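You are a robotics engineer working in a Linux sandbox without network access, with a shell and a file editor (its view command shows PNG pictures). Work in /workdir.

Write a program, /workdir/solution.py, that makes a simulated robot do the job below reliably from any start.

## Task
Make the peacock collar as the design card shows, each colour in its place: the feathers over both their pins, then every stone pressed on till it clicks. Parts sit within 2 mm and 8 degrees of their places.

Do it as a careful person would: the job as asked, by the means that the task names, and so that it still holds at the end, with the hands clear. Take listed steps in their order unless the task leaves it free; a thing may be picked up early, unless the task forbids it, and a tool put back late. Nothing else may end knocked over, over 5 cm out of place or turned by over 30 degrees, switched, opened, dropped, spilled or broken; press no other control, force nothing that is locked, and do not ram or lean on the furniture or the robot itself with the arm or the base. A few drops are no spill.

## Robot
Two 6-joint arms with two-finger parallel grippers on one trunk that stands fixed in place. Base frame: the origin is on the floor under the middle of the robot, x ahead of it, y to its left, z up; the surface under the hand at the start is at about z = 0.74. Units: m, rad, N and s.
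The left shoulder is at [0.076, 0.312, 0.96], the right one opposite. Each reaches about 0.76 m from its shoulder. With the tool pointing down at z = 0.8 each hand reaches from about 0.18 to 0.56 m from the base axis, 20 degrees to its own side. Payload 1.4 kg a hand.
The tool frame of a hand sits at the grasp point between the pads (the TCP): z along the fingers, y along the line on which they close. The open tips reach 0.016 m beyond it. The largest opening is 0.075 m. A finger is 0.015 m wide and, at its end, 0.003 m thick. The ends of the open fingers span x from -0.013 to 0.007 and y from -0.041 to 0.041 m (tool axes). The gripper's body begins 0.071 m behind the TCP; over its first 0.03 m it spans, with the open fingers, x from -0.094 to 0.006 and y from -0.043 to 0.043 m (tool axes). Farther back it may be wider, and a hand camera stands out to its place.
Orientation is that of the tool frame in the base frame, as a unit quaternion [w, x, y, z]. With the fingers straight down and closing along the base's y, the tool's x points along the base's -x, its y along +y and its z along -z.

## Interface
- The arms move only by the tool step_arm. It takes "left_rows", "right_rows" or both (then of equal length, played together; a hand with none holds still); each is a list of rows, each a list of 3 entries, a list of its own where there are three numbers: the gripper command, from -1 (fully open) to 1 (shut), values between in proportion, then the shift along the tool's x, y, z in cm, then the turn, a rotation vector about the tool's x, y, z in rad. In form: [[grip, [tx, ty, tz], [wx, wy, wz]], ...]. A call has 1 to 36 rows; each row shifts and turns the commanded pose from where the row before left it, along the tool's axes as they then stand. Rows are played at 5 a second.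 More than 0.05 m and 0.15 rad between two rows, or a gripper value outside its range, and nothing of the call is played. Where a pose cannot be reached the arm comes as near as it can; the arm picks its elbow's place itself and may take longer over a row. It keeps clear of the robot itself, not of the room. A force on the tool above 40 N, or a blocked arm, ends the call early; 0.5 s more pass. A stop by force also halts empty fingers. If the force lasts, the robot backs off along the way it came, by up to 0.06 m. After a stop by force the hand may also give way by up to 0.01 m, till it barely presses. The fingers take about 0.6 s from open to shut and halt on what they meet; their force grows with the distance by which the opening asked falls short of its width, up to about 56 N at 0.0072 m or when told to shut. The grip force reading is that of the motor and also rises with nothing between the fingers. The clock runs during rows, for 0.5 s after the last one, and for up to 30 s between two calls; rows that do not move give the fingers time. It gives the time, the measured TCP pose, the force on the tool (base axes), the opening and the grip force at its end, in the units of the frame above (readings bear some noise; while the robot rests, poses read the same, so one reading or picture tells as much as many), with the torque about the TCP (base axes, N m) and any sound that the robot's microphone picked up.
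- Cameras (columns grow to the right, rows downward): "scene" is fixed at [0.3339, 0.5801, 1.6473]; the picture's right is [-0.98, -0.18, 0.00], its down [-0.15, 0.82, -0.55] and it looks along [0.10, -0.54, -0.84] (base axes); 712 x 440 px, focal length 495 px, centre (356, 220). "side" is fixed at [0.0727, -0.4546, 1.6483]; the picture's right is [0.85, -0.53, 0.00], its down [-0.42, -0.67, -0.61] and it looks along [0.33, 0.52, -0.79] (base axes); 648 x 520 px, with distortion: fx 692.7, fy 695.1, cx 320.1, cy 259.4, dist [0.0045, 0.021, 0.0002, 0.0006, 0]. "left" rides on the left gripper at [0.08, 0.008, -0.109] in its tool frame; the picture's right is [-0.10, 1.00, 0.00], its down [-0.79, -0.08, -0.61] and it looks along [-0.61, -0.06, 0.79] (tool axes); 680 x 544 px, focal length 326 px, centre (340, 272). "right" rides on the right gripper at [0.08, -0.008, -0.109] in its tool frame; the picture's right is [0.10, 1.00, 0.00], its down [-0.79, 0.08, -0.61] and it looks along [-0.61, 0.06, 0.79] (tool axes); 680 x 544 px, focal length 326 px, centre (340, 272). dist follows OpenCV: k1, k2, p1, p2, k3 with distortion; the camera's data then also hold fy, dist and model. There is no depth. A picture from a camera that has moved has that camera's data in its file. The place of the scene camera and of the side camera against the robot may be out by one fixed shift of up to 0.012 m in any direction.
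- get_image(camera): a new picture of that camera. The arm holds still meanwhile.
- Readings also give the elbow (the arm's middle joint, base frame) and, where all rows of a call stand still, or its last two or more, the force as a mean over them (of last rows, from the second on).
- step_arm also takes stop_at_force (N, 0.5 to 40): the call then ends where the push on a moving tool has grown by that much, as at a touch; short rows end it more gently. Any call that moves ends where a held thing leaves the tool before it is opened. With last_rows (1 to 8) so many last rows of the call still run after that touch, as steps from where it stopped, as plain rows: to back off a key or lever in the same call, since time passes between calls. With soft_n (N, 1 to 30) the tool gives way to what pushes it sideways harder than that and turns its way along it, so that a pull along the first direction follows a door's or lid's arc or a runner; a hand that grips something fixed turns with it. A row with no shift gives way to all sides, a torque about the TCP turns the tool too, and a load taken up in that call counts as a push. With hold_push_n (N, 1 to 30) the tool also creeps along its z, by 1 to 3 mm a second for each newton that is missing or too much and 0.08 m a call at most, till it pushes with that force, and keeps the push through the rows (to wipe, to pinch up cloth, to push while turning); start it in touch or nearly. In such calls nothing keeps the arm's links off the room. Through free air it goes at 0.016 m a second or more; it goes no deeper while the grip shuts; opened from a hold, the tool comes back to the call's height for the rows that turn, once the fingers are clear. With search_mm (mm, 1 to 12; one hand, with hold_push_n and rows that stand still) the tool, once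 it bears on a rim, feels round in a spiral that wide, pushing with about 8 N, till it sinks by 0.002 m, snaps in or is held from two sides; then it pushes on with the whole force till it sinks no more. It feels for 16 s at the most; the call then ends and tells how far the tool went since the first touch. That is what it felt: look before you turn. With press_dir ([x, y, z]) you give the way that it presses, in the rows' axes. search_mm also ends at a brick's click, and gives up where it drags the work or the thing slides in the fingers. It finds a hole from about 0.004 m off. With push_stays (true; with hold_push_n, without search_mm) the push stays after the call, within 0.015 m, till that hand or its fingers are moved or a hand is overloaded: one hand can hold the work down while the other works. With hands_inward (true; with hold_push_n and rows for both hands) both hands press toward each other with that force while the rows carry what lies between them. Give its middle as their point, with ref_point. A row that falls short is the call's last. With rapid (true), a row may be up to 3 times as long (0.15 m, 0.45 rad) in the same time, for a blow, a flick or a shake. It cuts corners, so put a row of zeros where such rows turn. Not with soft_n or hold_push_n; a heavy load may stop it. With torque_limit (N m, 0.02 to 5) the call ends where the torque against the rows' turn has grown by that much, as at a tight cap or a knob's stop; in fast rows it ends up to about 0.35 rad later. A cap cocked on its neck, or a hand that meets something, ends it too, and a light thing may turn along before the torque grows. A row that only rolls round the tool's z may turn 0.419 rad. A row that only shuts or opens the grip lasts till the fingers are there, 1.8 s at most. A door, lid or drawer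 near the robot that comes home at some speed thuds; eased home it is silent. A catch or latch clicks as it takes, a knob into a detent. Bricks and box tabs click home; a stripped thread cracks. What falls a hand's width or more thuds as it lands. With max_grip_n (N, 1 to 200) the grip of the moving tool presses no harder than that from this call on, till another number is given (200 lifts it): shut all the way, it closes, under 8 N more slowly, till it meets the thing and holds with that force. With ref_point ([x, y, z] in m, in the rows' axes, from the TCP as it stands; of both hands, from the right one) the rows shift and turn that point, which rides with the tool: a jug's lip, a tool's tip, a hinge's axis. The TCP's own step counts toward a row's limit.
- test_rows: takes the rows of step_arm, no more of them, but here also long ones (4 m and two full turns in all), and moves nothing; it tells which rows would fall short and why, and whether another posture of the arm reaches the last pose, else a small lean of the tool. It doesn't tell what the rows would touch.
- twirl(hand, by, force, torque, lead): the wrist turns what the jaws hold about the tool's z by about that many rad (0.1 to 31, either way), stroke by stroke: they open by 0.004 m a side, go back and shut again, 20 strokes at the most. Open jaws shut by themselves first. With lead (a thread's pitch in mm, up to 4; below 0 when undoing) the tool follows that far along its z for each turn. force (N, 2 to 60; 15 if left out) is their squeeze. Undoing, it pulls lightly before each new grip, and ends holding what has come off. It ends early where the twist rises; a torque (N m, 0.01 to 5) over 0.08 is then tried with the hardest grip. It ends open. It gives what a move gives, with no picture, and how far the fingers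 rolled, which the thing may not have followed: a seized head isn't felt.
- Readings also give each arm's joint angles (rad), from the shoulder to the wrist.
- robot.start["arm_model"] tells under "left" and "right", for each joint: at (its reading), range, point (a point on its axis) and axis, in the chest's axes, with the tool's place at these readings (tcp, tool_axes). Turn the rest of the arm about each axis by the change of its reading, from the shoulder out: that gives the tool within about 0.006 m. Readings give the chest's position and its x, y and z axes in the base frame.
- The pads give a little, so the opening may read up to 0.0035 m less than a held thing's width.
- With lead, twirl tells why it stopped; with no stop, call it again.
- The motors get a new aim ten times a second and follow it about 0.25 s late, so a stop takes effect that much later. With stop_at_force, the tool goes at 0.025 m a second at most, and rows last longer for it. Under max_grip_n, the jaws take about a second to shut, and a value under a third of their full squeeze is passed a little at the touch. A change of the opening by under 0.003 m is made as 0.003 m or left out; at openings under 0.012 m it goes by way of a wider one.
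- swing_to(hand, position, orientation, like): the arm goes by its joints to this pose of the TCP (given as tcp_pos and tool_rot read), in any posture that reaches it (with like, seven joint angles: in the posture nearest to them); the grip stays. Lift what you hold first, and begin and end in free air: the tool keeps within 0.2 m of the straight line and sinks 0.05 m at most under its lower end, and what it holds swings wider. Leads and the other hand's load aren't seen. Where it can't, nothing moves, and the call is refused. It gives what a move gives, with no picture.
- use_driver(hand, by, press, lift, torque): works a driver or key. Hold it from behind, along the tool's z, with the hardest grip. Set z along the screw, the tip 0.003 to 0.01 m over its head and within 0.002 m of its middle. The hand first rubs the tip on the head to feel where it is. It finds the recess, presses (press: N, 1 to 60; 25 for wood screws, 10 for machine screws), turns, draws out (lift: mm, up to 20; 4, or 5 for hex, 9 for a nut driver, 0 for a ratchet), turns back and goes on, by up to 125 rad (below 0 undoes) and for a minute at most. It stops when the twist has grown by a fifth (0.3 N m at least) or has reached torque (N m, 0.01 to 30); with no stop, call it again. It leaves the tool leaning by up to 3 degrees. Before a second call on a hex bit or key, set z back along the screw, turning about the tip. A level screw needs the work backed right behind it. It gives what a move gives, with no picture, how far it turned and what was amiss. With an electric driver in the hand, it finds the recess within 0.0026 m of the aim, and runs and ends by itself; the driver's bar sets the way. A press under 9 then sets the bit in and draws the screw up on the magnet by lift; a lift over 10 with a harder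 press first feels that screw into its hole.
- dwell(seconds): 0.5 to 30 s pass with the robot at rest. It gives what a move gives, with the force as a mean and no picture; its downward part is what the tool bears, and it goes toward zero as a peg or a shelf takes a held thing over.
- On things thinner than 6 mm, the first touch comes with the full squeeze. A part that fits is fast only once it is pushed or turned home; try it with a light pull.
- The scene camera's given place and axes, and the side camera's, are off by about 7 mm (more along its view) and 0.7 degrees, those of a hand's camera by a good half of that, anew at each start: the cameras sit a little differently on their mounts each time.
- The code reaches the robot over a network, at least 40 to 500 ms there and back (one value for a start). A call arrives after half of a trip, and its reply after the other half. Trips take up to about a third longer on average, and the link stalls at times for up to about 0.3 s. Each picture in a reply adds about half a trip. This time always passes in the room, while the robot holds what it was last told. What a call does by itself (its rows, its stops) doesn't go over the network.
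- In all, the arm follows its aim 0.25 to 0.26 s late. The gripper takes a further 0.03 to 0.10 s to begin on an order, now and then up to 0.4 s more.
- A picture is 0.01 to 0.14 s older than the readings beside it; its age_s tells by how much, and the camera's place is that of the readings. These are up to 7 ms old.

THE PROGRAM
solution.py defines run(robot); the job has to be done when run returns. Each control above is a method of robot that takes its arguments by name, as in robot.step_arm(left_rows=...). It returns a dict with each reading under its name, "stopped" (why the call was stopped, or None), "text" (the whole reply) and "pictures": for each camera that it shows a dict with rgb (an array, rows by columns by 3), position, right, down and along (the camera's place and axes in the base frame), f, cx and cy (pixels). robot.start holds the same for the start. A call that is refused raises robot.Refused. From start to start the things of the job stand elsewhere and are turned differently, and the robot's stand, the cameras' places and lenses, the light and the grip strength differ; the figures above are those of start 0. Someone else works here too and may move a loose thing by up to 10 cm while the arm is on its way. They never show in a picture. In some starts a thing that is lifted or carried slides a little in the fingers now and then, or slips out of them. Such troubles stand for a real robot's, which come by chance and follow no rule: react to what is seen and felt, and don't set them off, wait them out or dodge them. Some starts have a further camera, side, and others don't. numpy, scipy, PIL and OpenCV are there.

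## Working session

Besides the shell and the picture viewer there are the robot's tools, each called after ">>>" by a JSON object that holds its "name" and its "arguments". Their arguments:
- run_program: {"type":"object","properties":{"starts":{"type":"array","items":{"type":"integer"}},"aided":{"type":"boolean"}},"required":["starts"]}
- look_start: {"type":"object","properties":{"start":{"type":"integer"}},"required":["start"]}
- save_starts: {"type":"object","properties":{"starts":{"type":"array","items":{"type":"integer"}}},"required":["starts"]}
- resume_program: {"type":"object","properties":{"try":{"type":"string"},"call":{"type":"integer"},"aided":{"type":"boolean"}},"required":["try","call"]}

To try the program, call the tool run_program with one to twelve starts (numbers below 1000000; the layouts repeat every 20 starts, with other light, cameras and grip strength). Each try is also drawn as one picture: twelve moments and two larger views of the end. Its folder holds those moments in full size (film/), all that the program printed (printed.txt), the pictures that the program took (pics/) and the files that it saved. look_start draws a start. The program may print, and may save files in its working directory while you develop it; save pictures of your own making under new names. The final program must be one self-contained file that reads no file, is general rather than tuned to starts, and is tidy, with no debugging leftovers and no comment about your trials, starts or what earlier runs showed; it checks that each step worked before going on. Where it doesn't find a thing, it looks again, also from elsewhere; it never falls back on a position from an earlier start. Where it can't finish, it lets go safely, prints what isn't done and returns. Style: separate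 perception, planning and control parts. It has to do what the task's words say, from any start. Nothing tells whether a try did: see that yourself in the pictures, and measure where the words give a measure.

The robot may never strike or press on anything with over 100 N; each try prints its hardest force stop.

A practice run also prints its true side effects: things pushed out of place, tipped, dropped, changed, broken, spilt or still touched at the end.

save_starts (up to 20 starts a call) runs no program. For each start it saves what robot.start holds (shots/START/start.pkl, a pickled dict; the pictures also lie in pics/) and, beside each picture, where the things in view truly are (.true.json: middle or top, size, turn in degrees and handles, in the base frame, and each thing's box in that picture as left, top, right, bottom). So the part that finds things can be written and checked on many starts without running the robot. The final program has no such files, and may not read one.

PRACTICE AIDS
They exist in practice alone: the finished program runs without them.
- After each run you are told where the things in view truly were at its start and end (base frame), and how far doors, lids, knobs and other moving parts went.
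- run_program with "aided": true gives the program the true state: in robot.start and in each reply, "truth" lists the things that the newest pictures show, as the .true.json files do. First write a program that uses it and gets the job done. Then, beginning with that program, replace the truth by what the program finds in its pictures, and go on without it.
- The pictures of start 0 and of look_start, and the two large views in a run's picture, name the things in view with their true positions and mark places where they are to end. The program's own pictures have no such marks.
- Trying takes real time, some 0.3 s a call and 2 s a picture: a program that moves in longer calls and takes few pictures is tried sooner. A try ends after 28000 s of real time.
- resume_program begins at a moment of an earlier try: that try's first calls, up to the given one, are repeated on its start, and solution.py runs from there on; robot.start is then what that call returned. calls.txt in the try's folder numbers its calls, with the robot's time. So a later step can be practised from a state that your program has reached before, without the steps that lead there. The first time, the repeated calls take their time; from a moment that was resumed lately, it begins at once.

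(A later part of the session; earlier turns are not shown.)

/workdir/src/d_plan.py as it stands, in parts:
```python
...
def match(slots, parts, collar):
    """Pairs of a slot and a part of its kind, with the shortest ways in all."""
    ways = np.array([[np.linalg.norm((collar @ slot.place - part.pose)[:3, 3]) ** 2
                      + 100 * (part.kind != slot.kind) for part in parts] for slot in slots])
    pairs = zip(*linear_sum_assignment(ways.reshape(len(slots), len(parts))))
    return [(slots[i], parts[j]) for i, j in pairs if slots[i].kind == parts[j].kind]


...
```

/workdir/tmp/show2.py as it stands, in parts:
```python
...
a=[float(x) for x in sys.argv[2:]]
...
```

```bash
cd /workdir; grep "try [2-9]\|INTERR\|STOP\|> False\|part gone\|Trace\|no collar" runs/022_start*/notes.txt | cut -c1-170 | head -60; for d in runs/022_start*; do echo $d $(grep -c "HEARD.*snap" $d/notes.txt) $(grep "HEARD" $d/notes.txt | sed 's/.*HEARD//' | sort | uniq -c | tr '\n' ';' | cut -c1-200); done; ls runs/022_start47 runs/022_start47/film
```

```text
runs/022_start50/notes.txt:[354]    -> False
runs/022_start50/notes.txt:[355] == right green stone on ray 5 try 2 from [363.9 -13.9 757.5]
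runs/022_start50/notes.txt:[358]    -> False
runs/022_start50/notes.txt:[358] == right green stone on ray 5 try 3 from [380.1 -14.6 757.9]
runs/022_start63/notes.txt:[309] STOP stopped in row 4 (left hand): the held thing left the tool; the commanded pose is now the measured one time_s: 461.6
runs/022_start63/notes.txt:[311] INTERRUPTED stopped in row 4 (left hand): the held thing left the tool; the commanded pose is now the measured one
runs/022_start63/notes.txt:[317]    -> False
runs/022_start63/notes.txt:[317] == left blue stone on ray 4 try 2 from [284.8 238.9 755.8]
runs/022_start83/notes.txt:[224] STOP stopped in row 6 (right hand): the held thing left the tool; the commanded pose is now the measured one time_s: 422.5
runs/022_start83/notes.txt:[226] INTERRUPTED stopped in row 6 (right hand): the held thing left the tool; the commanded pose is now the measured one
runs/022_start83/notes.txt:[232]    -> False
runs/022_start83/notes.txt:[249] == right orange stone on ray 9 try 2 from [ 364.3 -260.7  745.7]
runs/022_start47 11 11 snap;
runs/022_start49 11 11 snap;
runs/022_start50 11 11 snap;
runs/022_start51 11 11 snap;
runs/022_start53 11 11 snap;
runs/022_start54 11 11 snap;
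runs/022_start56 11 11 snap;
runs/022_start63 11 11 snap;
runs/022_start68 11 11 snap;
runs/022_start72 11 11 snap;
runs/022_start75 11 11 snap;
runs/022_start83 11 11 snap;
runs/022_start47:
calls.txt
film
film.png
log.pkl
notes.txt
pics
printed.txt
solution.py
start.pkl

runs/022_start47/film:
00_0s.png
01_28s.png
02_57s.png
03_99s.png
04_125s.png
05_157s.png
06_200s.png
07_252s.png
08_319s.png
09_445s.png
10_552s.png
11_658s.png
```

View /workdir/runs/022_start47/film.png

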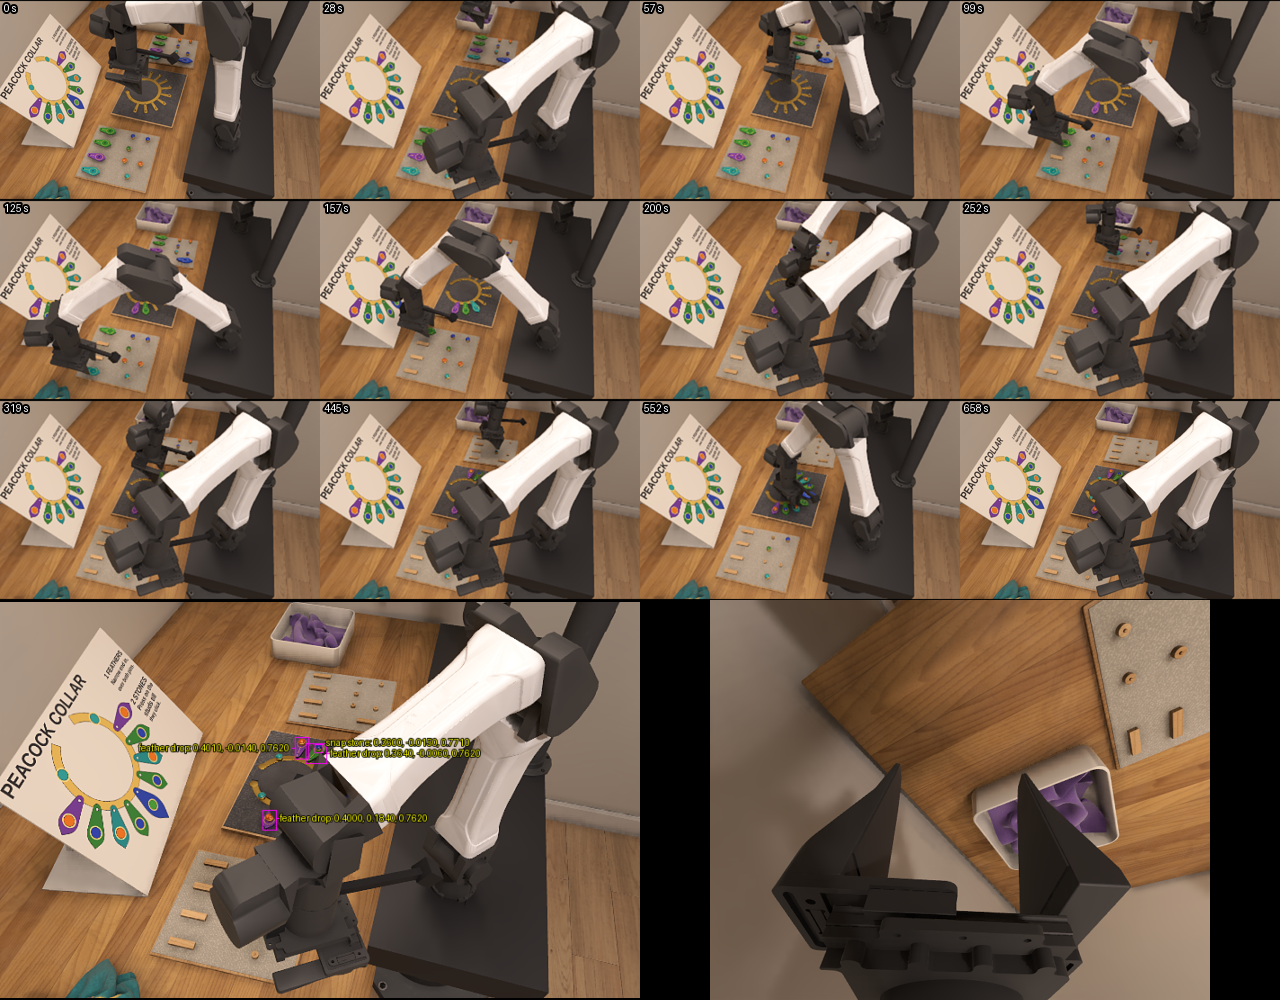

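```bash
cd /workdir && cat tmp/n.sh; tmp/n.sh 022 63 300 335 | cut -c1-220; echo; tmp/n.sh 022 83 216 270 | cut -c1-220
```

```text
#!/bin/bash
# n.sh run start from to [nomove]
f=/workdir/runs/$1_start$2/notes.txt
awk -F'[][]' -v a=${3:-0} -v b=${4:-99999} '{if ($0 ~ /^\[[0-9]+\]/) n=$2} n>=a && n<=b' $f | sed 's/array(//g; s/np.float64//g' | { if [ -n "$5" ]; then grep -v '  move '; else cat; fi; } | cut -c1-190
[302]    -> True
[302] == left blue stone on ray 4 try 1 from [284.2 239.3 755.6]
[303]   move left dq [-0.6  5.6 -2.8  1.9  1.2 -4.4] dx [-0.   0.6 -0.7] lag [  4.8  13.3   4.7 -10.    9.2  10.3] F 1.0
[304]     green stone 1.0 59 [342.1 286.8 755.1  -0.2  -0.1  -0.1]
[304]     blue stone 0.97 57 [284.9 238.1 756.3  -0.1  -0.3  -0.1]
[305]   move left dq [-2.9  1.1 -1.6  0.4 -2.  -3.2] dx [ 0.5  0.4 -0. ] lag [  4.8  12.6   5.1 -10.2   9.   10.9] F 1.1
[306]   before grip 1.0 59 [ 1.2  1.1 -0.4] [-0.6 -0.7  0.4 -0.3 -0.5 -0. ]
[308]   width 0.015 59.6 [-1.2  0.   0.2  0.   0.   0. ] pitch 0.1 elbow 2.41
[309] STOP stopped in row 4 (left hand): the held thing left the tool; the commanded pose is now the measured one time_s: 461.6
left_tcp_pos: [0.2855, 0.2309, 0.8017]
left_to ow: [0.0652, -0.305, 1.224]
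left joints allow a turn about the tool's z of: [2.269, -2.094]
chest position: [-0.0001, 0.0001, 0.9601]
chest axes: [[1.0, 0.0, 0.0], [0.0, 1.0, 0.0], [0.0, 0.0, 1.0]]
stopped in row 4 (left hand): the held thing left the tool; the commanded pose is now the measured one
[311] INTERRUPTED stopped in row 4 (left hand): the held thing left the tool; the commanded pose is now the measured one
[316]   move left dq [-2.1  5.9 -3.6 -1.2 -5.  -0.9] dx [ 0.9 -0.5 -0.6] lag [  5.2  12.5   5.3 -10.2   9.3  11.3] F 0.7
[317]   collar 0.98 254 [ 1.2  0.4  0.   0.2  0.  -0.2]
[317]     green stone 1.0 59 [342.4 287.4 754.2  -0.1   0.2  -0.3]
[317]     teal stone 1.0 59 [318.7 382.8 756.   -0.    0.1  -0.3]
[317]     blue stone 1.0 59 [285.  238.9 755.5   0.1   0.3  -0.3]
[317]    -> False
[317] == left blue stone on ray 4 try 2 from [284.8 238.9 755.8]
[318]   move left dq [ 1.9  3.9 -2.8  2.1  0.5  5.7] dx [-0.1 -0.6 -0.3] lag [  5.5  11.7   5.7 -10.1   9.9  11.4] F 1.4
[319]     green stone 1.0 59 [342.2 287.1 754.7  -0.1  -0.1   0. ]
[319]     blue stone 0.98 58 [284.5 239.  755.9  -0.   -0.4   0. ]
[320]   move left dq [ 1.2 -2.8  3.3  1.1  6.2  5.3] dx [-1.1  0.8  0. ] lag [  5.2  11.3   6.  -10.4   9.9  10.7] F 0.9
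[321]   before grip 1.0 59 [-0.9  0.8  0. ] [-0.2 -0.2  0.  -0.  -0.5  0. ]
[323]   width 0.015 59.3 [ 0.3  0.  -0.7  0.   0.   0. ] pitch 0.25 elbow 2.574
[325]   move left dq [-1.5  0.2 -2.6  3.3 -1.6  2.5] dx [ 0.2 -0.1  0.4] lag [  5.1  11.6   5.6 -10.5   9.1  10. ] F 0.9
[326]   held (0.87, 33, [ 1.4, -0. ,  0.1, -0. , -1. , -0. ])) (0.89, 34, [ 1.6, -0. ,  0.1, -0. , -2.2, -0. ]))
[326]   collar 0.99 199 [ 0.7 -1.6  1.2 -0.3  0.2  0. ]
[327]   move left dq [ 2.4 -4.3 -4.3  9.8  2.2  5.3] dx [-0.3 -0.6  2. ] lag [  5.3  11.6   6.  -10.9   9.3   9.7] F 6.7
[328]   held (0.97, 37, [ 1.4, -0. ,  0.1, -0. , -0.6,  0. ])) (0.97, 37, [ 1.5, -0. ,  0.1, -0. , -1.3, -0. ]))
[328]   collar 0.99 186 [-0.9  0.4 -0.7 -0.   0.3  0.1]
[328]   PART-SLOT [ 0.9 -0.2  0.7  0.2  0.2  0.1] lead [0. 0.]
[329]   press 12 [1.1, 0.5, 11.7] [-3.  2.  1.  0.  0. -1.] [ 0.1  1.3 -0.8]
[330]   HEARD snap
[330]   press 18 [-0.4, -0.3, 15.2] [-1.  6.  1. -2.  2. -1.] [-0.3  1.2 -2. ]
[334]    -> True
[334] == left green stone on ray 5 try 1 from [341.  287.  755.7]
[335]   move left dq [ 2.1  4.  -5.   0.6 -0.1  3.8] dx [ 1.2 -0.8 -0.2] lag [  5.3  11.6   6.  -10.9   9.3   9.7] F 0.4

[216]    -> True
[216] == right orange stone on ray 9 try 1 from [ 347.2 -331.2  754. ]
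[217]   move right dq [ 3.1  1.7 -5.6  4.6  5.  -1.9] dx [ 0.9 -0.1  0.6] lag [  3.9  10.6  10.8 -13.1  10.   10.4] F 1.4
[218]     teal stone 1.0 59 [ 341.3 -237.1  752.4   -1.1    0.8   -0. ]
[218]     orange stone 0.93 55 [ 345.9 -332.   756.    -0.     0.6   -0. ]
[219]   move right dq [-0.2  3.4 -5.   1.  -0.2 -5.4] dx [ 1.2 -0.4 -0.1] lag [  3.5  10.4  11.5 -13.7   9.4  10.6] F 1.7
[220]   before grip 0.97 57 [ 1.6 -0.9 -0.3] [-0.4  0.5  0.2 -0.6  0.1  0. ]
[222]   width 0.0152 59.9 [-1.6  0.   0.3  0.   0.   0. ] pitch 0.1 elbow 2.143
[224] STOP stopped in row 6 (right hand): the held thing left the tool; the commanded pose is now the measured one time_s: 422.5
left_tcp_pos: [0.2276, 0.4669, 0.9468]
left_to t_elbow: [0.2, -0.2611, 1.1922]
right joints allow a turn about the tool's z of: [2.094, -2.094]
chest position: [0.0, -0.0, 0.9599]
chest axes: [[1.0, 0.0, 0.0], [0.0, 1.0, 0.0], [0.0, 0.0, 1.0]]
stopped in row 6 (right hand): the held thing left the tool; the commanded pose is now the measured one
[226] INTERRUPTED stopped in row 6 (right hand): the held thing left the tool; the commanded pose is now the measured one
[231]   move right dq [-1.2 -6.5  9.5 -7.3 -2.4  5.9] dx [-0.8  0.  -0.1] lag [  3.5  10.   12.1 -13.8   9.4  11.3] F 0.9
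[232]   collar 0.99 142 [-0.9 -1.8 -1.5 -0.3  0.3 -0.1]
[232]     teal stone 1.0 38 [ 341.6 -236.4  751.    -0.1    0.1   -0. ]
[232]    -> False
[232] == right teal stone on the band's right stud try 1 from [ 340.8 -236.   754.2]
[233]   move right dq [-1.7 -3.2  9.8 -8.9 -2.1  2.6] dx [-1.3 -0.3 -1. ] lag [  3.7  10.8  11.1 -12.9   9.7  10.5] F 0.9
[234]     teal stone 0.97 57 [ 341.1 -236.1  752.5   -0.5    0.8   -0. ]
[234]     orange stone 0.88 44 [ 364.3 -260.7  745.7   -0.2   -0.6   -0. ]
[235]   move right dq [-0.1 -2.5  7.6 -8.3  2.1  6.3] dx [-0.7 -0.3 -0.7] lag [  3.9  11.2  10.1 -11.9  10.   10.2] F 0.9
[236]   before grip 0.98 58 [-1.7  0.4 -0.3] [ 0.8 -0.3 -0.4  0.5  0.3 -0. ]
[238]   width 0.0152 60.1 [1.5 0.  0.3 0.  0.  0. ] pitch 0.15 elbow 2.213
[240]   move right dq [ 1.2 -0.2 -6.5  5.  -0.2  2.2] dx [0.3 1.1 1.6] lag [  3.9  11.5   9.2 -10.9   9.7   9.4] F 0.5
[241]   held (0.79, 31, [ 0. ,  0.1,  0.1, -0.1, -0.8,  0. ])) (0.77, 30, [ 0.2,  0.1,  0.1, -0.1, -2. ,  0. ]))
[241]   collar 0.97 256 [-0.5  0.3 -0.7 -0.2  0.2 -0.1]
[242]   move right dq [-1.  -2.2 -2.8  1.  -0.4  1.3] dx [1.  0.4 1.6] lag [  3.7  11.5  10.  -11.5   9.7   9.2] F 3.6
[243]   held (0.79, 31, [ 0.4,  0.1, -0. , -0.1, -0.7,  0. ])) (0.8, 32, [ 0.7,  0.1, -0.1, -0.1, -2.4,  0. ]))
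[243]   collar 0.96 243 [ 0.9  0.  -0.4 -0.1  0.2  0.4]
[243]   PART-SLOT [ 0.3  0.2  0.5  0.  -0.3 -0.5] lead [0. 0.]
[244]   press 12 [-1.4, -1.1, 10.5] [0. 3. 0. 0. 0. 0.] [-0.4 -0.3 -1.4]
[245]   HEARD snap
[245]   press 18 [-1.9, 0.1, 15.1] [-2.  3.  5. -5.  0. -1.] [-0.2 -1.4 -2.5]
[249]    -> True
[249] == right orange stone on ray 9 try 2 from [ 364.3 -260.7  745.7]
[250]   move right dq [-0.5  2.1 -1.2  4.5  0.5  3.1] dx [-0.9 -0.2 -0.4] lag [  3.7  11.5  10.  -11.5   9.7   9.2] F 0.7
[251]     orange stone 0.86 51 [ 364.7 -260.7  746.3    0.5   -0.9   -0. ]
[252]   move right dq [ 1.   0.6  2.  -3.8  3.3  3.1] dx [-0.1 -0.1 -0.5] lag [  3.8  11.3  10.1 -12.1   9.7   8.8] F 1.1
[253]   before grip 0.93 55 [-1.3  0.2  0.4] [ 1.3 -0.4 -0.9 -0.2 -0.2  0. ]
[255]   width 0.0152 60.0 [ 1.3  0.  -0.4  0.   0.   0. ] pitch 0.25 elbow 2.279
[257]   move right dq [-1.4 -1.5  2.4 -0.5  0.5  2.5] dx [-0.1 -0.8  0. ] lag [  3.7  11.2   9.9 -11.6   9.2   8.4] F 0.4
[258]   held (0.73, 30, [ 0.2, -0.1,  0. , -0. , -0.4,  0. ])) (0.82, 33, [ 0.7, -0.1, -0. ,  0. , -6.1,  0. ]))
[258]   collar 0.97 320 [ 1.6 -0.2  0.7 -0.1  0.   0.2]
[259]   move right dq [-1.4 -3.3  4.2 -6.  -1.2  3.9] dx [0.5 0.1 0.4] lag [  3.9  11.4   9.6 -11.5   9.2   8.1] F 1.1
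[260]   held (0.88, 36, [-0.1, -0. ,  0. , -0. ,  0. ,  0. ])) (0.9, 37, [-0.1, -0. ,  0. , -0. ,  0.2,  0. ]))
[260]   collar 0.96 279 [-0.3 -1.3 -0.5 -0.2  0.2 -0.2]
[260]   PART-SLOT [ 1.6  0.5 -0.9  0.2 -0.1 -0. ] lead [0. 0.]
[261]   press 12 [0.5, 0.4, 9.2] [-2.  2.  1. -2.  0. -2.] [ 0.3 -0.9 -1. ]
[262]   HEARD snap
[262]   press 18 [-0.5, -0.8, 19.1] [ 0.  4.  5. -7.  3. -2.] [-0.4 -1.  -2.6]
[266]    -> True
[267]   move right dq [-3.4  4.3 -0.8 -1.8 -2.1  2.5] dx [ 0.2 -0.6 -0.8] lag [  3.9  11.4   9.6 -11.5   9.2   8.1] F 0.9
[267] == left orange stone on ray 1 try 1 from [341.5 333.  755.2]
[268]   move left dq [-1.4  2.5  1.2 -1.2 -2.4 -0.1] dx [-0.6 -0.1 -0.9] lag [  3.8  11.7   7.9 -12.8   8.7   8.6] F 0.9
[269]     orange stone 1.0 38 [285.8 333.1 761.    0.   -0.1  -0. ]
[269]     green stone 1.0 59 [340.9 286.8 755.    0.1  -0.1  -0. ]
[269]     teal stone 1.0 59 [317.7 382.  757.    0.3  -0.1  -0. ]
[269]     blue stone 1.0 59 [284.3 239.5 757.2  -0.6  -0.3  -0. ]
[269]     blue stone 1.0 59 [339.2 237.4 755.5  -0.3  -0.2  -0. ]
[269]     orange stone 0.97 57 [340.7 331.9 757.5   0.1  -0.4  -0. ]
[270]   move left dq [-2.  -0.7  5.5 -6.5 -4.7  2.3] dx [-0.6 -0.4 -0.8] lag [  4.   11.4   7.8 -12.6   9.    8.6] F 1.6
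```

```bash
cd /workdir && tmp/n.sh 022 50 318 380 | cut -c1-200
```

```text
[318]     blue stone 0.93 55 [280.8 206.2 752.4   0.2   0.2  -0. ]
[318]     green stone 0.8 47 [344.  251.2 749.7  -0.2   0.6  -0. ]
[319]   move left dq [-4.3  3.8 -6.1  6.5 -0.1 -6.3] dx [0.8 1.1 0.1] lag [  4.4  13.2   7.  -10.9   6.7   8.5] F 0.8
[320]   before grip 0.97 57 [-1.4  1.5  0.6] [ 1.6 -0.1 -0.4  0.3  0.7  0. ]
[322]   width 0.015 53.1 [ 1.8  0.  -0.6  0.   0.   0. ] pitch 0.1 elbow 2.368
[324]   move left dq [-0.9 -1.7  4.2 -4.1  3.4 -5.4] dx [ 0.6  1.  -0.3] lag [  5.   12.7   7.8 -11.8   6.7   9.3] F 1.3
[325]   held (0.81, 30, [-0.8, -0.1,  0.2,  0. ,  1.3,  0. ])) (0.89, 33, [-1.2, -0.1,  0.2,  0. ,  3.5,  0. ]))
[325]   collar 0.96 176 [ 1.  -1.1  1.5 -0.3  0.3 -0.2]
[326]   move left dq [ 3.3 -4.3  1.2  1.2 -1.4  2.5] dx [-1.1 -1.   1.2] lag [  5.1  13.    7.3 -11.2   6.2  10. ] F 7.8
[327]   held (0.84, 31, [-0.4,  0. , -0. ,  0. ,  0.9,  0. ])) (0.81, 30, [-0.6, -0. , -0. ,  0. ,  1.9,  0. ]))
[327]   collar 0.97 172 [-1.2 -0.3 -0.7 -0.1  0.3  0.1]
[327]   PART-SLOT [ 0.9 -0.2 -0.2  0.2 -0.7 -0.2] lead [0. 0.]
[328]   press 12 [-0.2, 0.5, 10.6] [ 1.  2.  0.  0.  3. -2.] [-0.1  0.4 -0.7]
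[329]   HEARD snap
[329]   press 18 [0.7, -0.1, 16.1] [ 1.  5.  3. -7.  3. -2.] [-0.1  0.4 -2.3]
[333]    -> True
[333] == left green stone on ray 5 try 1 from [344.  251.2 749.7]
[334]   move left dq [ 1.5 -2.4 -0.7  0.4  2.8  2.6] dx [ 0.6 -0.2  0.8] lag [  5.1  13.    7.3 -11.2   6.2  10. ] F 0.6
[335]     teal stone 0.92 54 [323.9 349.3 753.6  -0.8   0.7  -0. ]
[335]     green stone 0.78 46 [342.1 251.6 748.1   0.2   0.3  -0. ]
[336]   move left dq [-2.8  4.7 -5.5 -0.   0.  -4.2] dx [ 1.6  0.7 -0.5] lag [  4.9  13.3   7.4 -11.3   5.9   9.6] F 1.4
[337]   before grip 0.76 45 [ 0.3  1.  -1.2] [0.7 0.  0.8 0.  1.2 0. ]
[338]   move left dq [-0.9 -1.7  2.   0.9 -2.2  2.6] dx [-0.7 -0.1  0.2] lag [  5.2  12.7   8.1 -11.3   5.9  10.2] F 1.2
[339]   before grip 0.8 47 [ 0.1  0.1 -0.1] [-0.  -0.4  1.  -0.1  1.   0. ]
[341]   width 0.0154 53.2 [ 0.4  0.  -0.3  0.   0.   0. ] pitch 0.1 elbow 2.14
[343]   move left dq [-1.  -2.3 -1.7  5.5 -3.  -0.5] dx [-0.3  0.2  1.3] lag [  5.2  12.7   8.1 -11.3   5.9  10.2] F 0.8
[344]   held (0.57, 23, [-0.4, -0.3,  0.2,  0.1,  0.9, -0. ])) (0.7, 28, [-0.7, -0.3,  0.2,  0.2,  4.6,  0. ]))
[344]   collar 0.96 219 [ 0.1 -0.5  1.2 -0.3  0.3  0.2]
[345]   move left dq [ 1.5 -4.9  1.   0.3  2.2  2.8] dx [-0.  -0.5  1.6] lag [  5.3  13.    8.3 -12.    6.3  10.2] F 1.7
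[346]   held (0.62, 25, [ 0. , -0.3,  0.1,  0.1,  1.1, -0. ])) None
[346]   collar 0.96 188 [-1.  -0.3 -0.4 -0.1  0.3 -0.1]
[346]   PART-SLOT [ 1.6  0.6 -0.1  0.3 -3.9  0.2] lead [0. 0.]
[347]   press 12 [0.3, -2.4, 9.9] [ 0.  2.  1. -6.  1.  0.] [ 0.6 -0.5 -1. ]
[348]   press 18 [-0.1, -1.6, 13.2] [ 0.  3.  5. -9.  0.  0.] [-0.2  0.2 -2.1]
[349]   press 24 [0.2, -1.3, 19.1] [  0.   7.   7. -11.   0.   0.] [-0.7  1.  -4. ]
[351]   move left dq [ 0.8 -2.   1.   2.6 -0.9 -2.9] dx [-0.7  0.2  0.7] lag [  5.3  13.    8.3 -12.    6.3  10.2] F 1.7
[354]    -> False
[355]   move left dq [ 3.7  5.1 -7.1  5.4 -0.7  1.3] dx [ 1.2 -0.3  0.6] lag [  5.3  13.    8.3 -12.    6.3  10.2] F 1.0
[355] == right green stone on ray 5 try 2 from [363.9 -13.9 757.5]
[356]   move right dq [-0.7 -7.6  3.  -0.4 -0.   2.1] dx [ 0.3 -0.   2.3] lag [ 4.6 10.5  8.4 -9.5 11.5  7. ] F 0.5
[357]     green stone 0.85 50 [380.5 -14.3 757.3  -0.1  -0.2  -0. ]
[358]    -> False
[358] == right green stone on ray 5 try 3 from [380.1 -14.6 757.9]
[359]   move right dq [-0.9 -6.7  5.5 -4.1 -0.4 -4.1] dx [ 0.4 -0.3  1.5] lag [ 4.7 11.5  8.1 -9.4 11.5  6.7] F 1.1
[360]     green stone 0.88 52 [379.6 -14.8 758.5  -0.2  -0.    0. ]
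[361]   move right dq [-0.8 -3.1 -0.7  1.3  2.2  2.6] dx [ 0.8 -0.1  1.4] lag [ 4.8 12.3  7.4 -8.9 11.6  7.3] F 0.5
[362]   before grip 0.92 54 [ 0.5 -0.2  1.3] [ 0.2 -0.3  0.1  0.1 -0.4  0. ]
[363]   move right dq [ 2.4 -6.1  8.  -4.8  0.4  1.6] dx [-1.2  0.3  0.7] lag [ 4.9 12.7  7.5 -9.1 11.3  6.9] F 1.9
[364]   before grip 0.88 52 [0.1 1.2 0.9] [-0.6 -0.4 -0.1  0.4 -0.4 -0. ]
[365]   move right dq [-1.8 -4.2  3.5 -0.7 -4.3 -1.2] dx [-0.2 -0.4  0.9] lag [ 4.9 12.7  7.5 -9.1 11.3  6.9] F 0.8
[366]   before grip 0.92 54 [-0.4 -0.5  0.8] [-0.6 -0.3  0.  -0.4 -0.6  0. ]
[368]   width 0.015 53.0 [ 0.4  0.  -0.8  0.   0.   0. ] pitch 0.25 elbow 1.648
[370]   move right dq [ 1.  -4.7  5.4 -1.3 -0.2 -4.7] dx [-0.8 -0.6  0.5] lag [ 4.9 12.7  7.5 -9.1 11.3  6.9] F 0.5
[371]   held (0.74, 32, [ 0.1,  0. , -0.2, -0.1, -2. , -0. ])) (0.76, 32, [ 0.4,  0. , -0.1, -0.1, -4. ,  0. ]))
[371]   collar 0.99 217 [ 0.3  0.8 -0.1  0.1 -0.1 -1.1]
[372]   move right dq [  1.2 -10.9   1.    4.1   2.9  -1.5] dx [0.4 0.3 3.6] lag [ 4.8 13.3  6.8 -8.9 11.3  7.5] F 7.9
[373]   held (0.62, 26, [ 0.1, -0.1, -0. , -0. , -1.2,  0. ])) (0.74, 32, [ 0.5, -0.1, -0. , -0. , -4.9, -0. ]))
[373]   collar 0.99 189 [ 0.7 -0.5  0.5  0.   0.1 -0.7]
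[373]   PART-SLOT [-0.2 -0.2  1.7 -0.2 -3.3  0.9] lead [0. 0.]
[374]   press 12 [-1.1, -0.3, 11.9] [ 0.  2.  2. -2.  2. -2.] [-0.1 -0.8 -1.1]
[375]   HEARD snap
[375]   press 18 [-1.0, 0.9, 16.9] [-2.  2.  7. -7.  2. -3.] [ 0.  -1.8 -2.1]
[379]    -> True
[380]   move right dq [ -0.1  13.2 -10.2   6.6   2.3  -1. ] dx [ 0.5 -1.1 -0.3] lag [ 4.8 13.3  6.8 -8.9 11.3  7.5] F 1.4
[380] == left teal stone on the band's left stud try 1 from [323.9 349.2 753.7]
```

```bash
cd /workdir && cat tmp/show2.py; python3 tmp/show2.py "022:83/226,232,234,251,253,258" 0.8 340 272 272 340 3 && cp tmp/a.png tmp/b.png; python3 tmp/show2.py "022:50/335,337,339,344,346,357,360,362" 2 340 230 90 100 4
```

```text
exec(open('/workdir/tmp/load.py').read())
# show2.py "run:start/n,n run:start/n" [scale cx cy H W cols]
a=[float(x) for x in sys.argv[2:]]
S,cx,cy,H,W,cols=a+[4,345,235,55,60,3][len(a):]
ims=[]
for g in sys.argv[1].split():
    r,ns=g.split('/');L=runlog(r)
    for n in map(int,ns.split(',')):
        e=L[n-1];im=crop(Picture(shot(e)),(cx if e['h']=='left' else 680-cx,cy),int(H),S,W=int(W));im=(255*(im/255.)**0.8).astype(np.uint8);cv2.putText(im,f'{r}/{n}',(3,16),0,0.5,(0,255,255),1);ims.append(im)
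grid(ims,int(cols))Traceback (most recent call last):
  File "/workdir/tmp/show2.py", line 9, in <module>
    e=L[n-1];im=crop(Picture(shot(e)),(cx if e['h']=='left' else 680-cx,cy),int(H),S,W=int(W));im=(255*(im/255.)**0.8).astype(np.uint8);cv2.putText(im,f'{r}/{n}',(3,16),0,0.5,(0,255,255),1);ims.append(im)
                             ~~~~^^^
  File "<string>", line 24, in shot
KeyError: 'pic'
```

View /workdir/tmp/b.png

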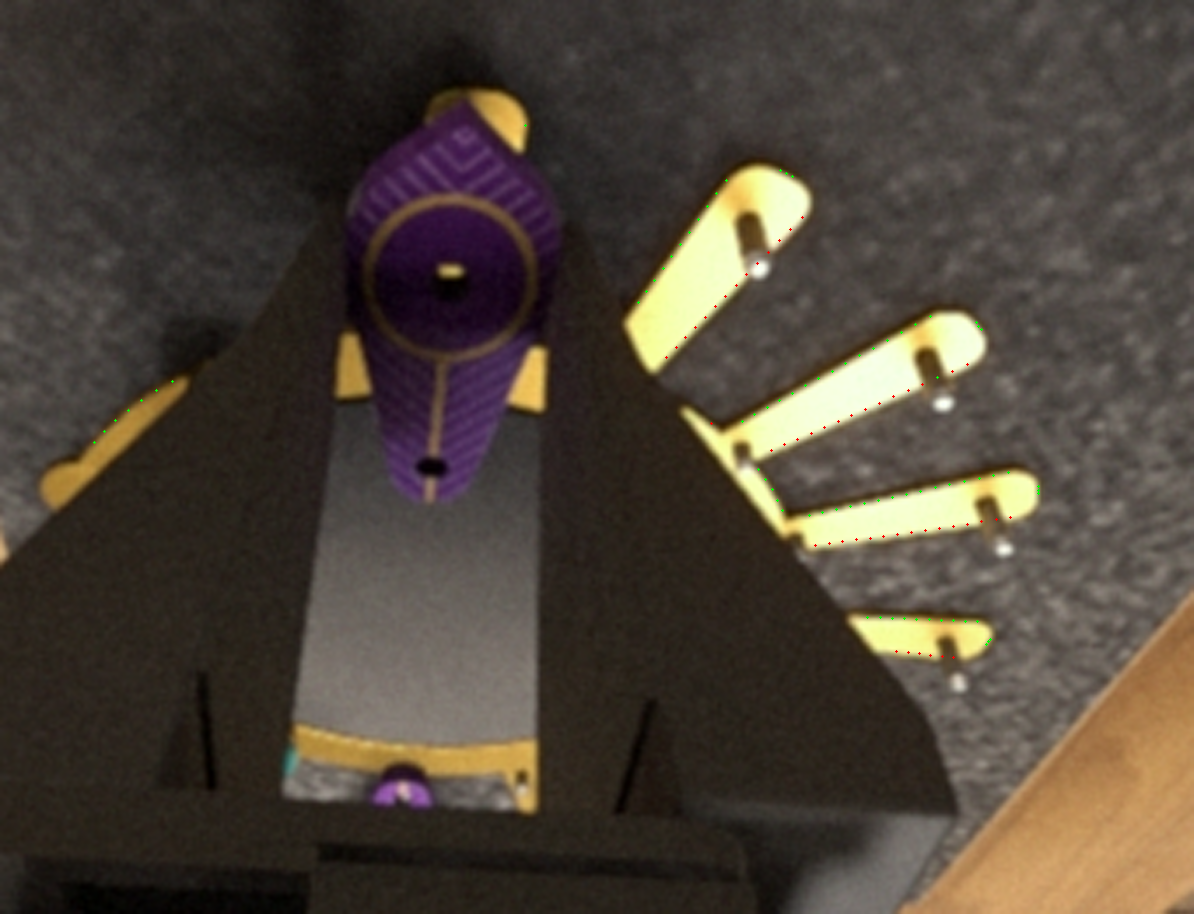

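View /workdir/tmp/a.png

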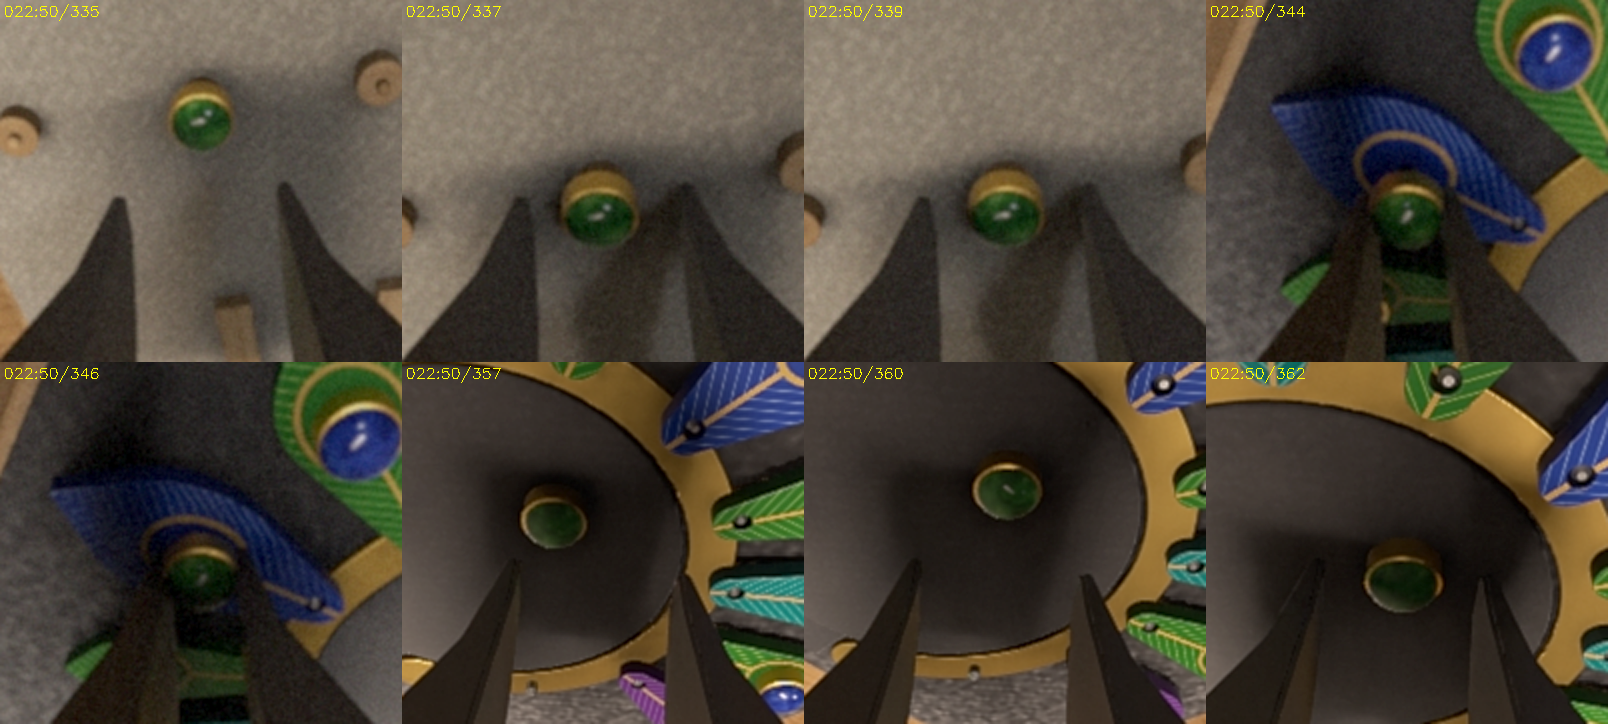

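```bash
cd /workdir && python3 tmp/show2.py "022:83/227,232,234,251,253,258" 0.8 340 272 272 340 3; python3 - <<'E'
import re,glob,collections,numpy as np
D=collections.defaultdict(list)
for f in sorted(glob.glob('runs/02[02]_start*/notes.txt')):
    for l in open(f):
        m=re.match(r'\[(\d+)\]\s+(\w+) stone ([\d.]+) (\d+) \[(.*)\]',l)
        if m:
            v=[float(x) for x in m[5].split()]
            D[m[2]].append((v[2]-754.8,float(m[3]),int(m[4]),f.split('/')[1],int(m[1])))
for c,v in D.items():
    z=np.array([a[0] for a in v]);print(c,len(z),np.percentile(z,[0,1,5,50,95,99,100]).round(1),(abs(z)>3.5).mean().round(3))
    print('   ',[(round(a[0],1),a[1],a[2],a[3][2:].replace('_start',':'),a[4]) for a in v if abs(a[0])>4][:14])
E
```

```text
teal 352 [-9.9 -7.5 -6.7 -1.3  1.6  2.3  4.2] 0.239
    [(-6.7, 1.0, 38, '0:38', 13), (-5.7, 0.93, 55, '0:38', 15), (-6.8, 0.98, 58, '0:38', 28), (-4.8, 0.97, 57, '0:39', 15), (-7.7, 1.0, 38, '0:40', 13), (-6.8, 0.95, 56, '0:40', 15), (-6.7, 0.98, 58, '0:40', 28), (-4.2, 0.93, 55, '0:40', 187), (-5.7, 1.0, 59, '0:41', 28), (-5.6, 1.0, 38, '0:42', 13), (-6.4, 0.97, 57, '0:42', 15), (-4.3, 1.0, 39, '0:42', 26), (-4.8, 0.98, 58, '0:42', 28), (-5.6, 1.0, 38, '0:43', 13)]
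blue 489 [-7.9 -6.8 -5.1 -0.8  1.7  2.9  3.7] 0.153
    [(-7.5, 1.0, 38, '0:38', 15), (-4.8, 0.97, 57, '0:38', 15), (-4.2, 1.0, 38, '0:38', 28), (-5.1, 0.95, 56, '0:38', 28), (-4.1, 1.0, 38, '0:39', 15), (-5.2, 1.0, 33, '0:40', 13), (-7.5, 1.0, 38, '0:40', 15), (-6.4, 0.97, 57, '0:40', 15), (-4.7, 0.98, 58, '0:40', 28), (-5.0, 0.95, 56, '0:42', 15), (-4.9, 1.0, 38, '0:42', 26), (-4.2, 0.97, 57, '0:42', 28), (-5.6, 1.0, 38, '0:43', 15), (-4.8, 0.97, 57, '0:43', 15)]
orange 387 [-9.1 -5.7 -2.2  1.6  4.8  6.2 11.5] 0.173
    [(5.6, 1.0, 38, '0:38', 26), (5.4, 0.97, 37, '0:38', 251), (4.8, 0.97, 34, '0:38', 268), (11.5, 1.0, 38, '0:39', 15), (6.2, 0.97, 28, '0:39', 26), (4.6, 1.0, 38, '0:39', 28), (4.4, 1.0, 21, '0:39', 157), (4.3, 1.0, 38, '0:39', 302), (-4.3, 0.81, 48, '0:40', 15), (4.3, 0.81, 48, '0:41', 15), (5.0, 1.0, 38, '0:42', 26), (5.5, 1.0, 18, '0:42', 147), (4.4, 1.0, 38, '0:42', 307), (-5.4, 1.0, 59, '0:43', 28)]
green 193 [-11.4 -10.1  -8.3  -1.8   0.8   1.9   3.7] 0.269
    [(-4.4, 1.0, 38, '0:38', 26), (-7.4, 0.98, 58, '0:38', 28), (-4.6, 0.97, 57, '0:39', 28), (-7.8, 1.0, 38, '0:40', 26), (-8.5, 1.0, 59, '0:40', 28), (-6.7, 0.97, 57, '0:41', 28), (-7.7, 1.0, 38, '0:42', 26), (-7.4, 0.98, 58, '0:42', 28), (-10.7, 1.0, 38, '0:43', 26), (-8.2, 0.9, 53, '0:43', 28), (-4.2, 0.92, 54, '0:43', 352), (-6.9, 1.0, 38, '0:44', 26), (-10.1, 0.92, 54, '0:44', 28), (-6.0, 1.0, 38, '0:45', 26)]
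```

View /workdir/tmp/a.png

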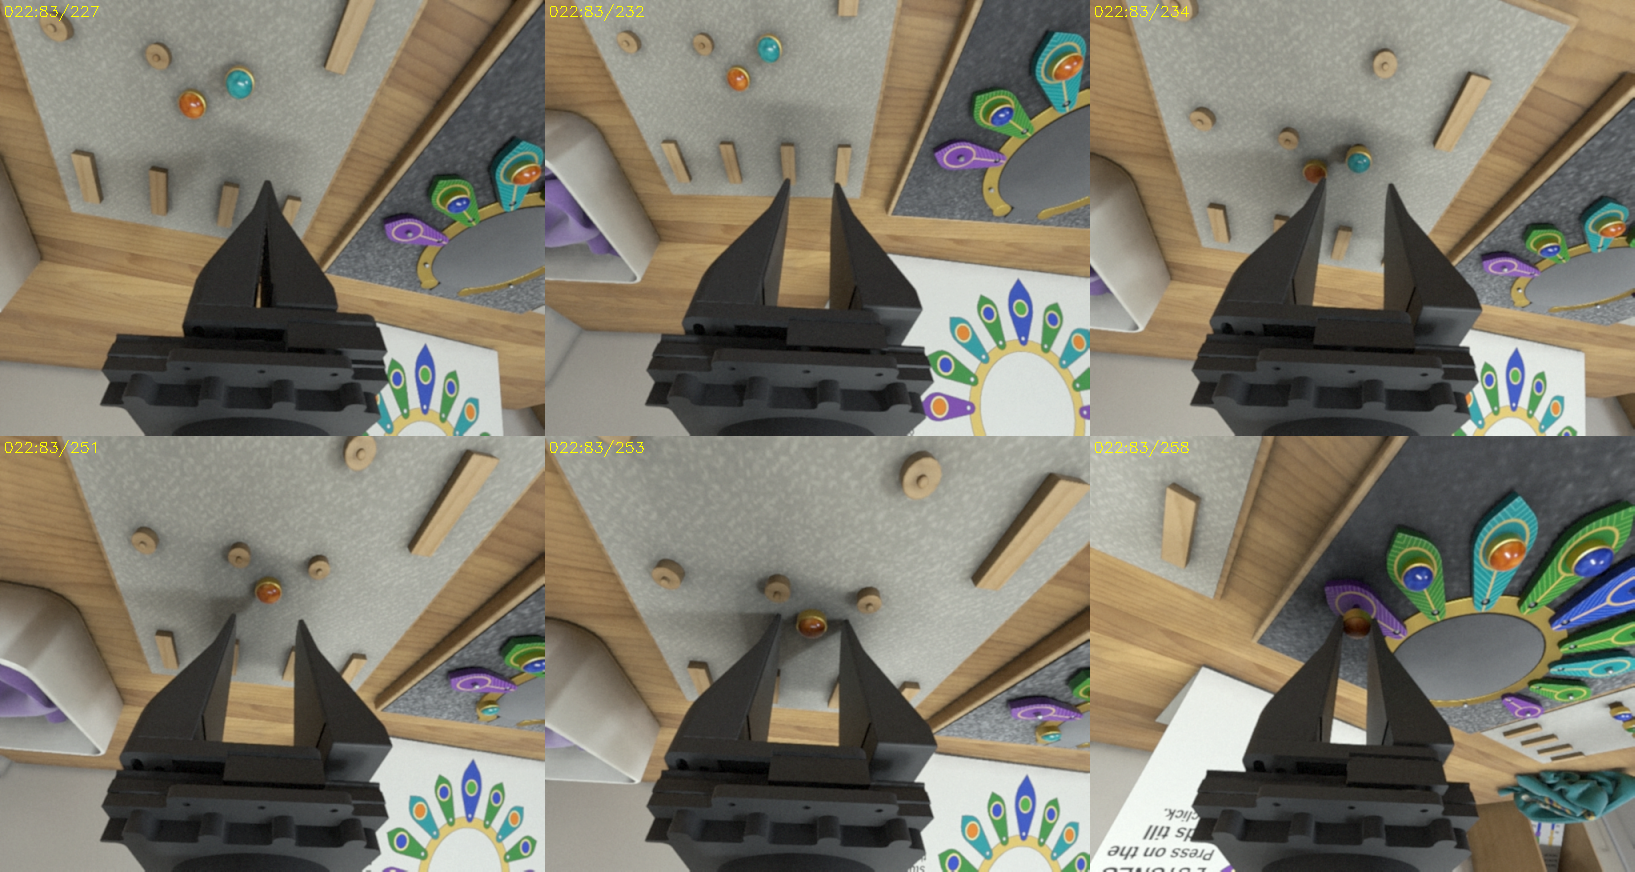

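```bash
cd /workdir && cat tmp/load.py; cat tmp/replay2.py; cat tmp/dev.py
```

```text
import sys,glob,pickle,os;sys.path.insert(0,'/workdir/tmp')
for _f in sorted(glob.glob('/workdir/src/[a-e]_*.py')): exec(compile(open(_f).read(),_f,'exec'))
from plot import panel,grid
np.set_printoptions(suppress=True,linewidth=200,precision=2)
def crop(pic,c,H,S,pts=(),W=None):
    W=W or H;u=np.round(c).astype(int)
    im=cv2.getRectSubPix(np.clip(pic.rgb[:,:,::-1],0,255).astype(np.uint8),(2*W+1,2*H+1),(float(u[0]),float(u[1])))
    im=cv2.resize(im,None,fx=S,fy=S,interpolation=cv2.INTER_CUBIC if S>1 else cv2.INTER_AREA)
    for P,col in pts:
        for p in P: cv2.circle(im,tuple(int(v) for v in np.clip(((p-u+[W,H]+.5)*S-.5).round(),-999,9999)),1,col,-1)
    return im
import json
def note(*a): pass
def runlog(run):
    """log entries with pictures attached and the latest readings"""
    d=glob.glob(f'/workdir/runs/{run}_*' if ':' not in run else '/workdir/runs/'+run.replace(':','_start'))[0];L=pickle.load(open(d+'/log.pkl','rb'))
    fs=sorted([f for f in glob.glob(d+'/pics/*.png') if not os.path.basename(f).startswith('000_')],key=lambda f:int(os.path.basename(f).split('_')[0]));k=0;last=None
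    for i,e in enumerate(L):
        e['n']=i+1
        if e['name']=='get_image':
            e['h']=e['args']['camera'];e['file']=fs[k] if k<len(fs) else None;k+=1;e['last']=last
        elif 'left_tcp_pos' in e['r']: last=e['r']
    return L
def shot(e): return dict(e['pic'][e['h']],rgb=cv2.imread(e['file'])[:,:,::-1])
def rel(a,b):
    d=difference(inverse(a)@b,np.eye(4));return np.r_[d[:3]/MM,d[3:]/DEG]
def database(*names):
    for name in names:
        L=runlog(name)
        for d in pickle.load(open(f'/workdir/tmp/db/{name}.pkl','rb')):
            d['run']=name;d['e']=L[d['n']-1];d['id']=f"{name}/{d['n']}";yield d
def picture_of(d):
    p=Picture(shot(d['e']));p.camera=d['camera'];p.hidden=p.covered(gripper_outlines(p,d['mount'],d['width']));return p
ALL='011:3 012:0 012:1 012:2 012:4 012:5 016:21'.split()
def label(im,t): cv2.putText(im,t,(3,14),0,0.45,(0,255,255),1);return im
def bright(im): return (255*(im/255.)**0.6).astype(np.uint8)
_G={}
def gains_of(run,hand):
    if (run,hand) not in _G:
        s=[]
        for d in database(run):
            c=[c for c in d['collars'] if c['seen'] is not None]
            if d['hand']==hand and c and len(s)<3:
                p=Picture(shot(d['e']));s.append(p.board_colour(c[0]['seen']))
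        s=np.sum(s,0);g=np.array([1.07,1,0.95])/s;_G[run,hand]=g/g.mean()
    return _G[run,hand]
def picture_of(d):
    p=Picture(shot(d['e']),d['gains'] if 'gains' in d else gains_of(d['run'],d['hand']));p.camera=d['camera'];p.hidden=p.covered(gripper_outlines(p,d['mount'],d['width']));return p
R18=['018:%d'%s for s in range(26,38)]
# replay.py run:start -> tmp/db/<run>_<start>.pkl : the arguments of all fits of that run
import sys,pickle,glob,os,cv2,numpy as np
name=sys.argv[1];d='/workdir/runs/'+name.replace(':','_start');start=int(name.split(':')[1])
L=pickle.load(open(d+'/log.pkl','rb'))
fs=sorted([f for f in glob.glob(d+'/pics/*.png') if not os.path.basename(f).startswith('000_')],key=lambda f:int(os.path.basename(f).split('_')[0]))
class R:
    start=pickle.load(open(d+'/start.pkl','rb'));i=0;k=0
    class Refused(Exception):pass
    def __getattr__(s,n):
        def call(**k):
            e=L[s.i];s.i+=1;assert e['name']==n,(s.i,n,e['name'])
            r=dict(e['r'])
            if n=='get_image': h=k['camera'];r['pictures']={h:dict(e['pic'][h],rgb=cv2.imread(fs[s.k])[:,:,::-1].copy())};s.k+=1
            return r
        return call
os.makedirs('/tmp/rp/'+name,exist_ok=True);os.chdir('/tmp/rp/'+name)
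g={'__name__':'sol'};import types;m=types.ModuleType('sol');sys.modules['sol']=m;g=m.__dict__
exec(compile(open(d+'/solution.py').read(),'sol','exec'),g)
robot=R();DB=[];J=[]
init=g['Job'].__init__
def i2(s,r): init(s,r);J.append(s)
g['Job'].__init__=i2
look=g['Arm'].look
def l2(s):
    p=look(s);j=J[0];t=lambda k:k and (k.name,k.colour,k.large)
    DB.append(dict(n=robot.i,hand=s.hand,camera=p.camera.copy(),mount=s.calibration.mount,width=s.width,collar=s.calibration.collar,held=t(j.setter and j.setter.held and j.setter.held.kind),gains=s.gains.copy(),by=sys._getframe(1).f_code.co_name,
      filled=[i for i,x in enumerate(j.bench.slots) if x.filled],design=[t(x.kind) for x in j.bench.slots],fits=[],collars=[]));return p
g['Arm'].look=l2
fp=g['fit_part']
def f2(picture,kind,guess,spread,*a,**k):
    f=fp(picture,kind,guess,spread,*a,**k)
    DB[-1]['fits'].append(dict(by=' '.join(sys._getframe(i).f_code.co_name for i in (1,2,3)),kind=(kind.name,kind.colour,kind.large),guess=guess,spread=spread,seen=f and f.seen,share=f and f.share));return f
g['fit_part']=f2
fc=g['fit_collar']
def c2(picture,guess,seated,rough=False):
    f=fc(picture,guess,seated,rough);DB[-1]['collars'].append(dict(guess=guess,rough=rough,seen=f and f.seen,share=f and f.share));return f
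g['fit_collar']=c2
g['run'](robot)
os.makedirs('/workdir/tmp/db',exist_ok=True);pickle.dump(DB,open('/workdir/tmp/db/'+name+'.pkl','wb'));print(name,robot.i,len(L))


# ---- dev ----
import pickle as _pickle, time as _time, traceback as _tb
np.set_printoptions(suppress=True, linewidth=200, precision=1)
_LOG = []
_F = None
def note(*a):
    global _F
    if _F is None: _F = open('notes.txt', 'w')
    print('[%d]' % len(_LOG), *a, file=_F, flush=True)
def keep(**k): _LOG[-1].setdefault('keep', {}).update(k)
class _Proxy:
    def __init__(s, r): s._r = r; s.start = r.start; s.Refused = r.Refused
    def __getattr__(s, n):
        f = getattr(s._r, n)
        def call(**k):
            r = f(**k); _LOG.append(dict(name=n, args=k, r={a: b for a, b in r.items() if a != 'pictures'}))
            if r.get('pictures'): _LOG[-1]['pic'] = {c: {a: b for a, b in p.items() if a != 'rgb'} for c, p in r['pictures'].items()}
            return r
        return call
_run = run
def run(robot):
    _pickle.dump(robot.start, open('start.pkl', 'wb'))
    try: _run(_Proxy(robot))
    except Exception: note(_tb.format_exc()); print(_tb.format_exc()[-600:])
    finally: _pickle.dump(_LOG, open('log.pkl', 'wb'))
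def rel(a, b):
    d = difference(inverse(a) @ b, np.eye(4)); return np.r_[d[:3] / MM, d[3:] / DEG]
```

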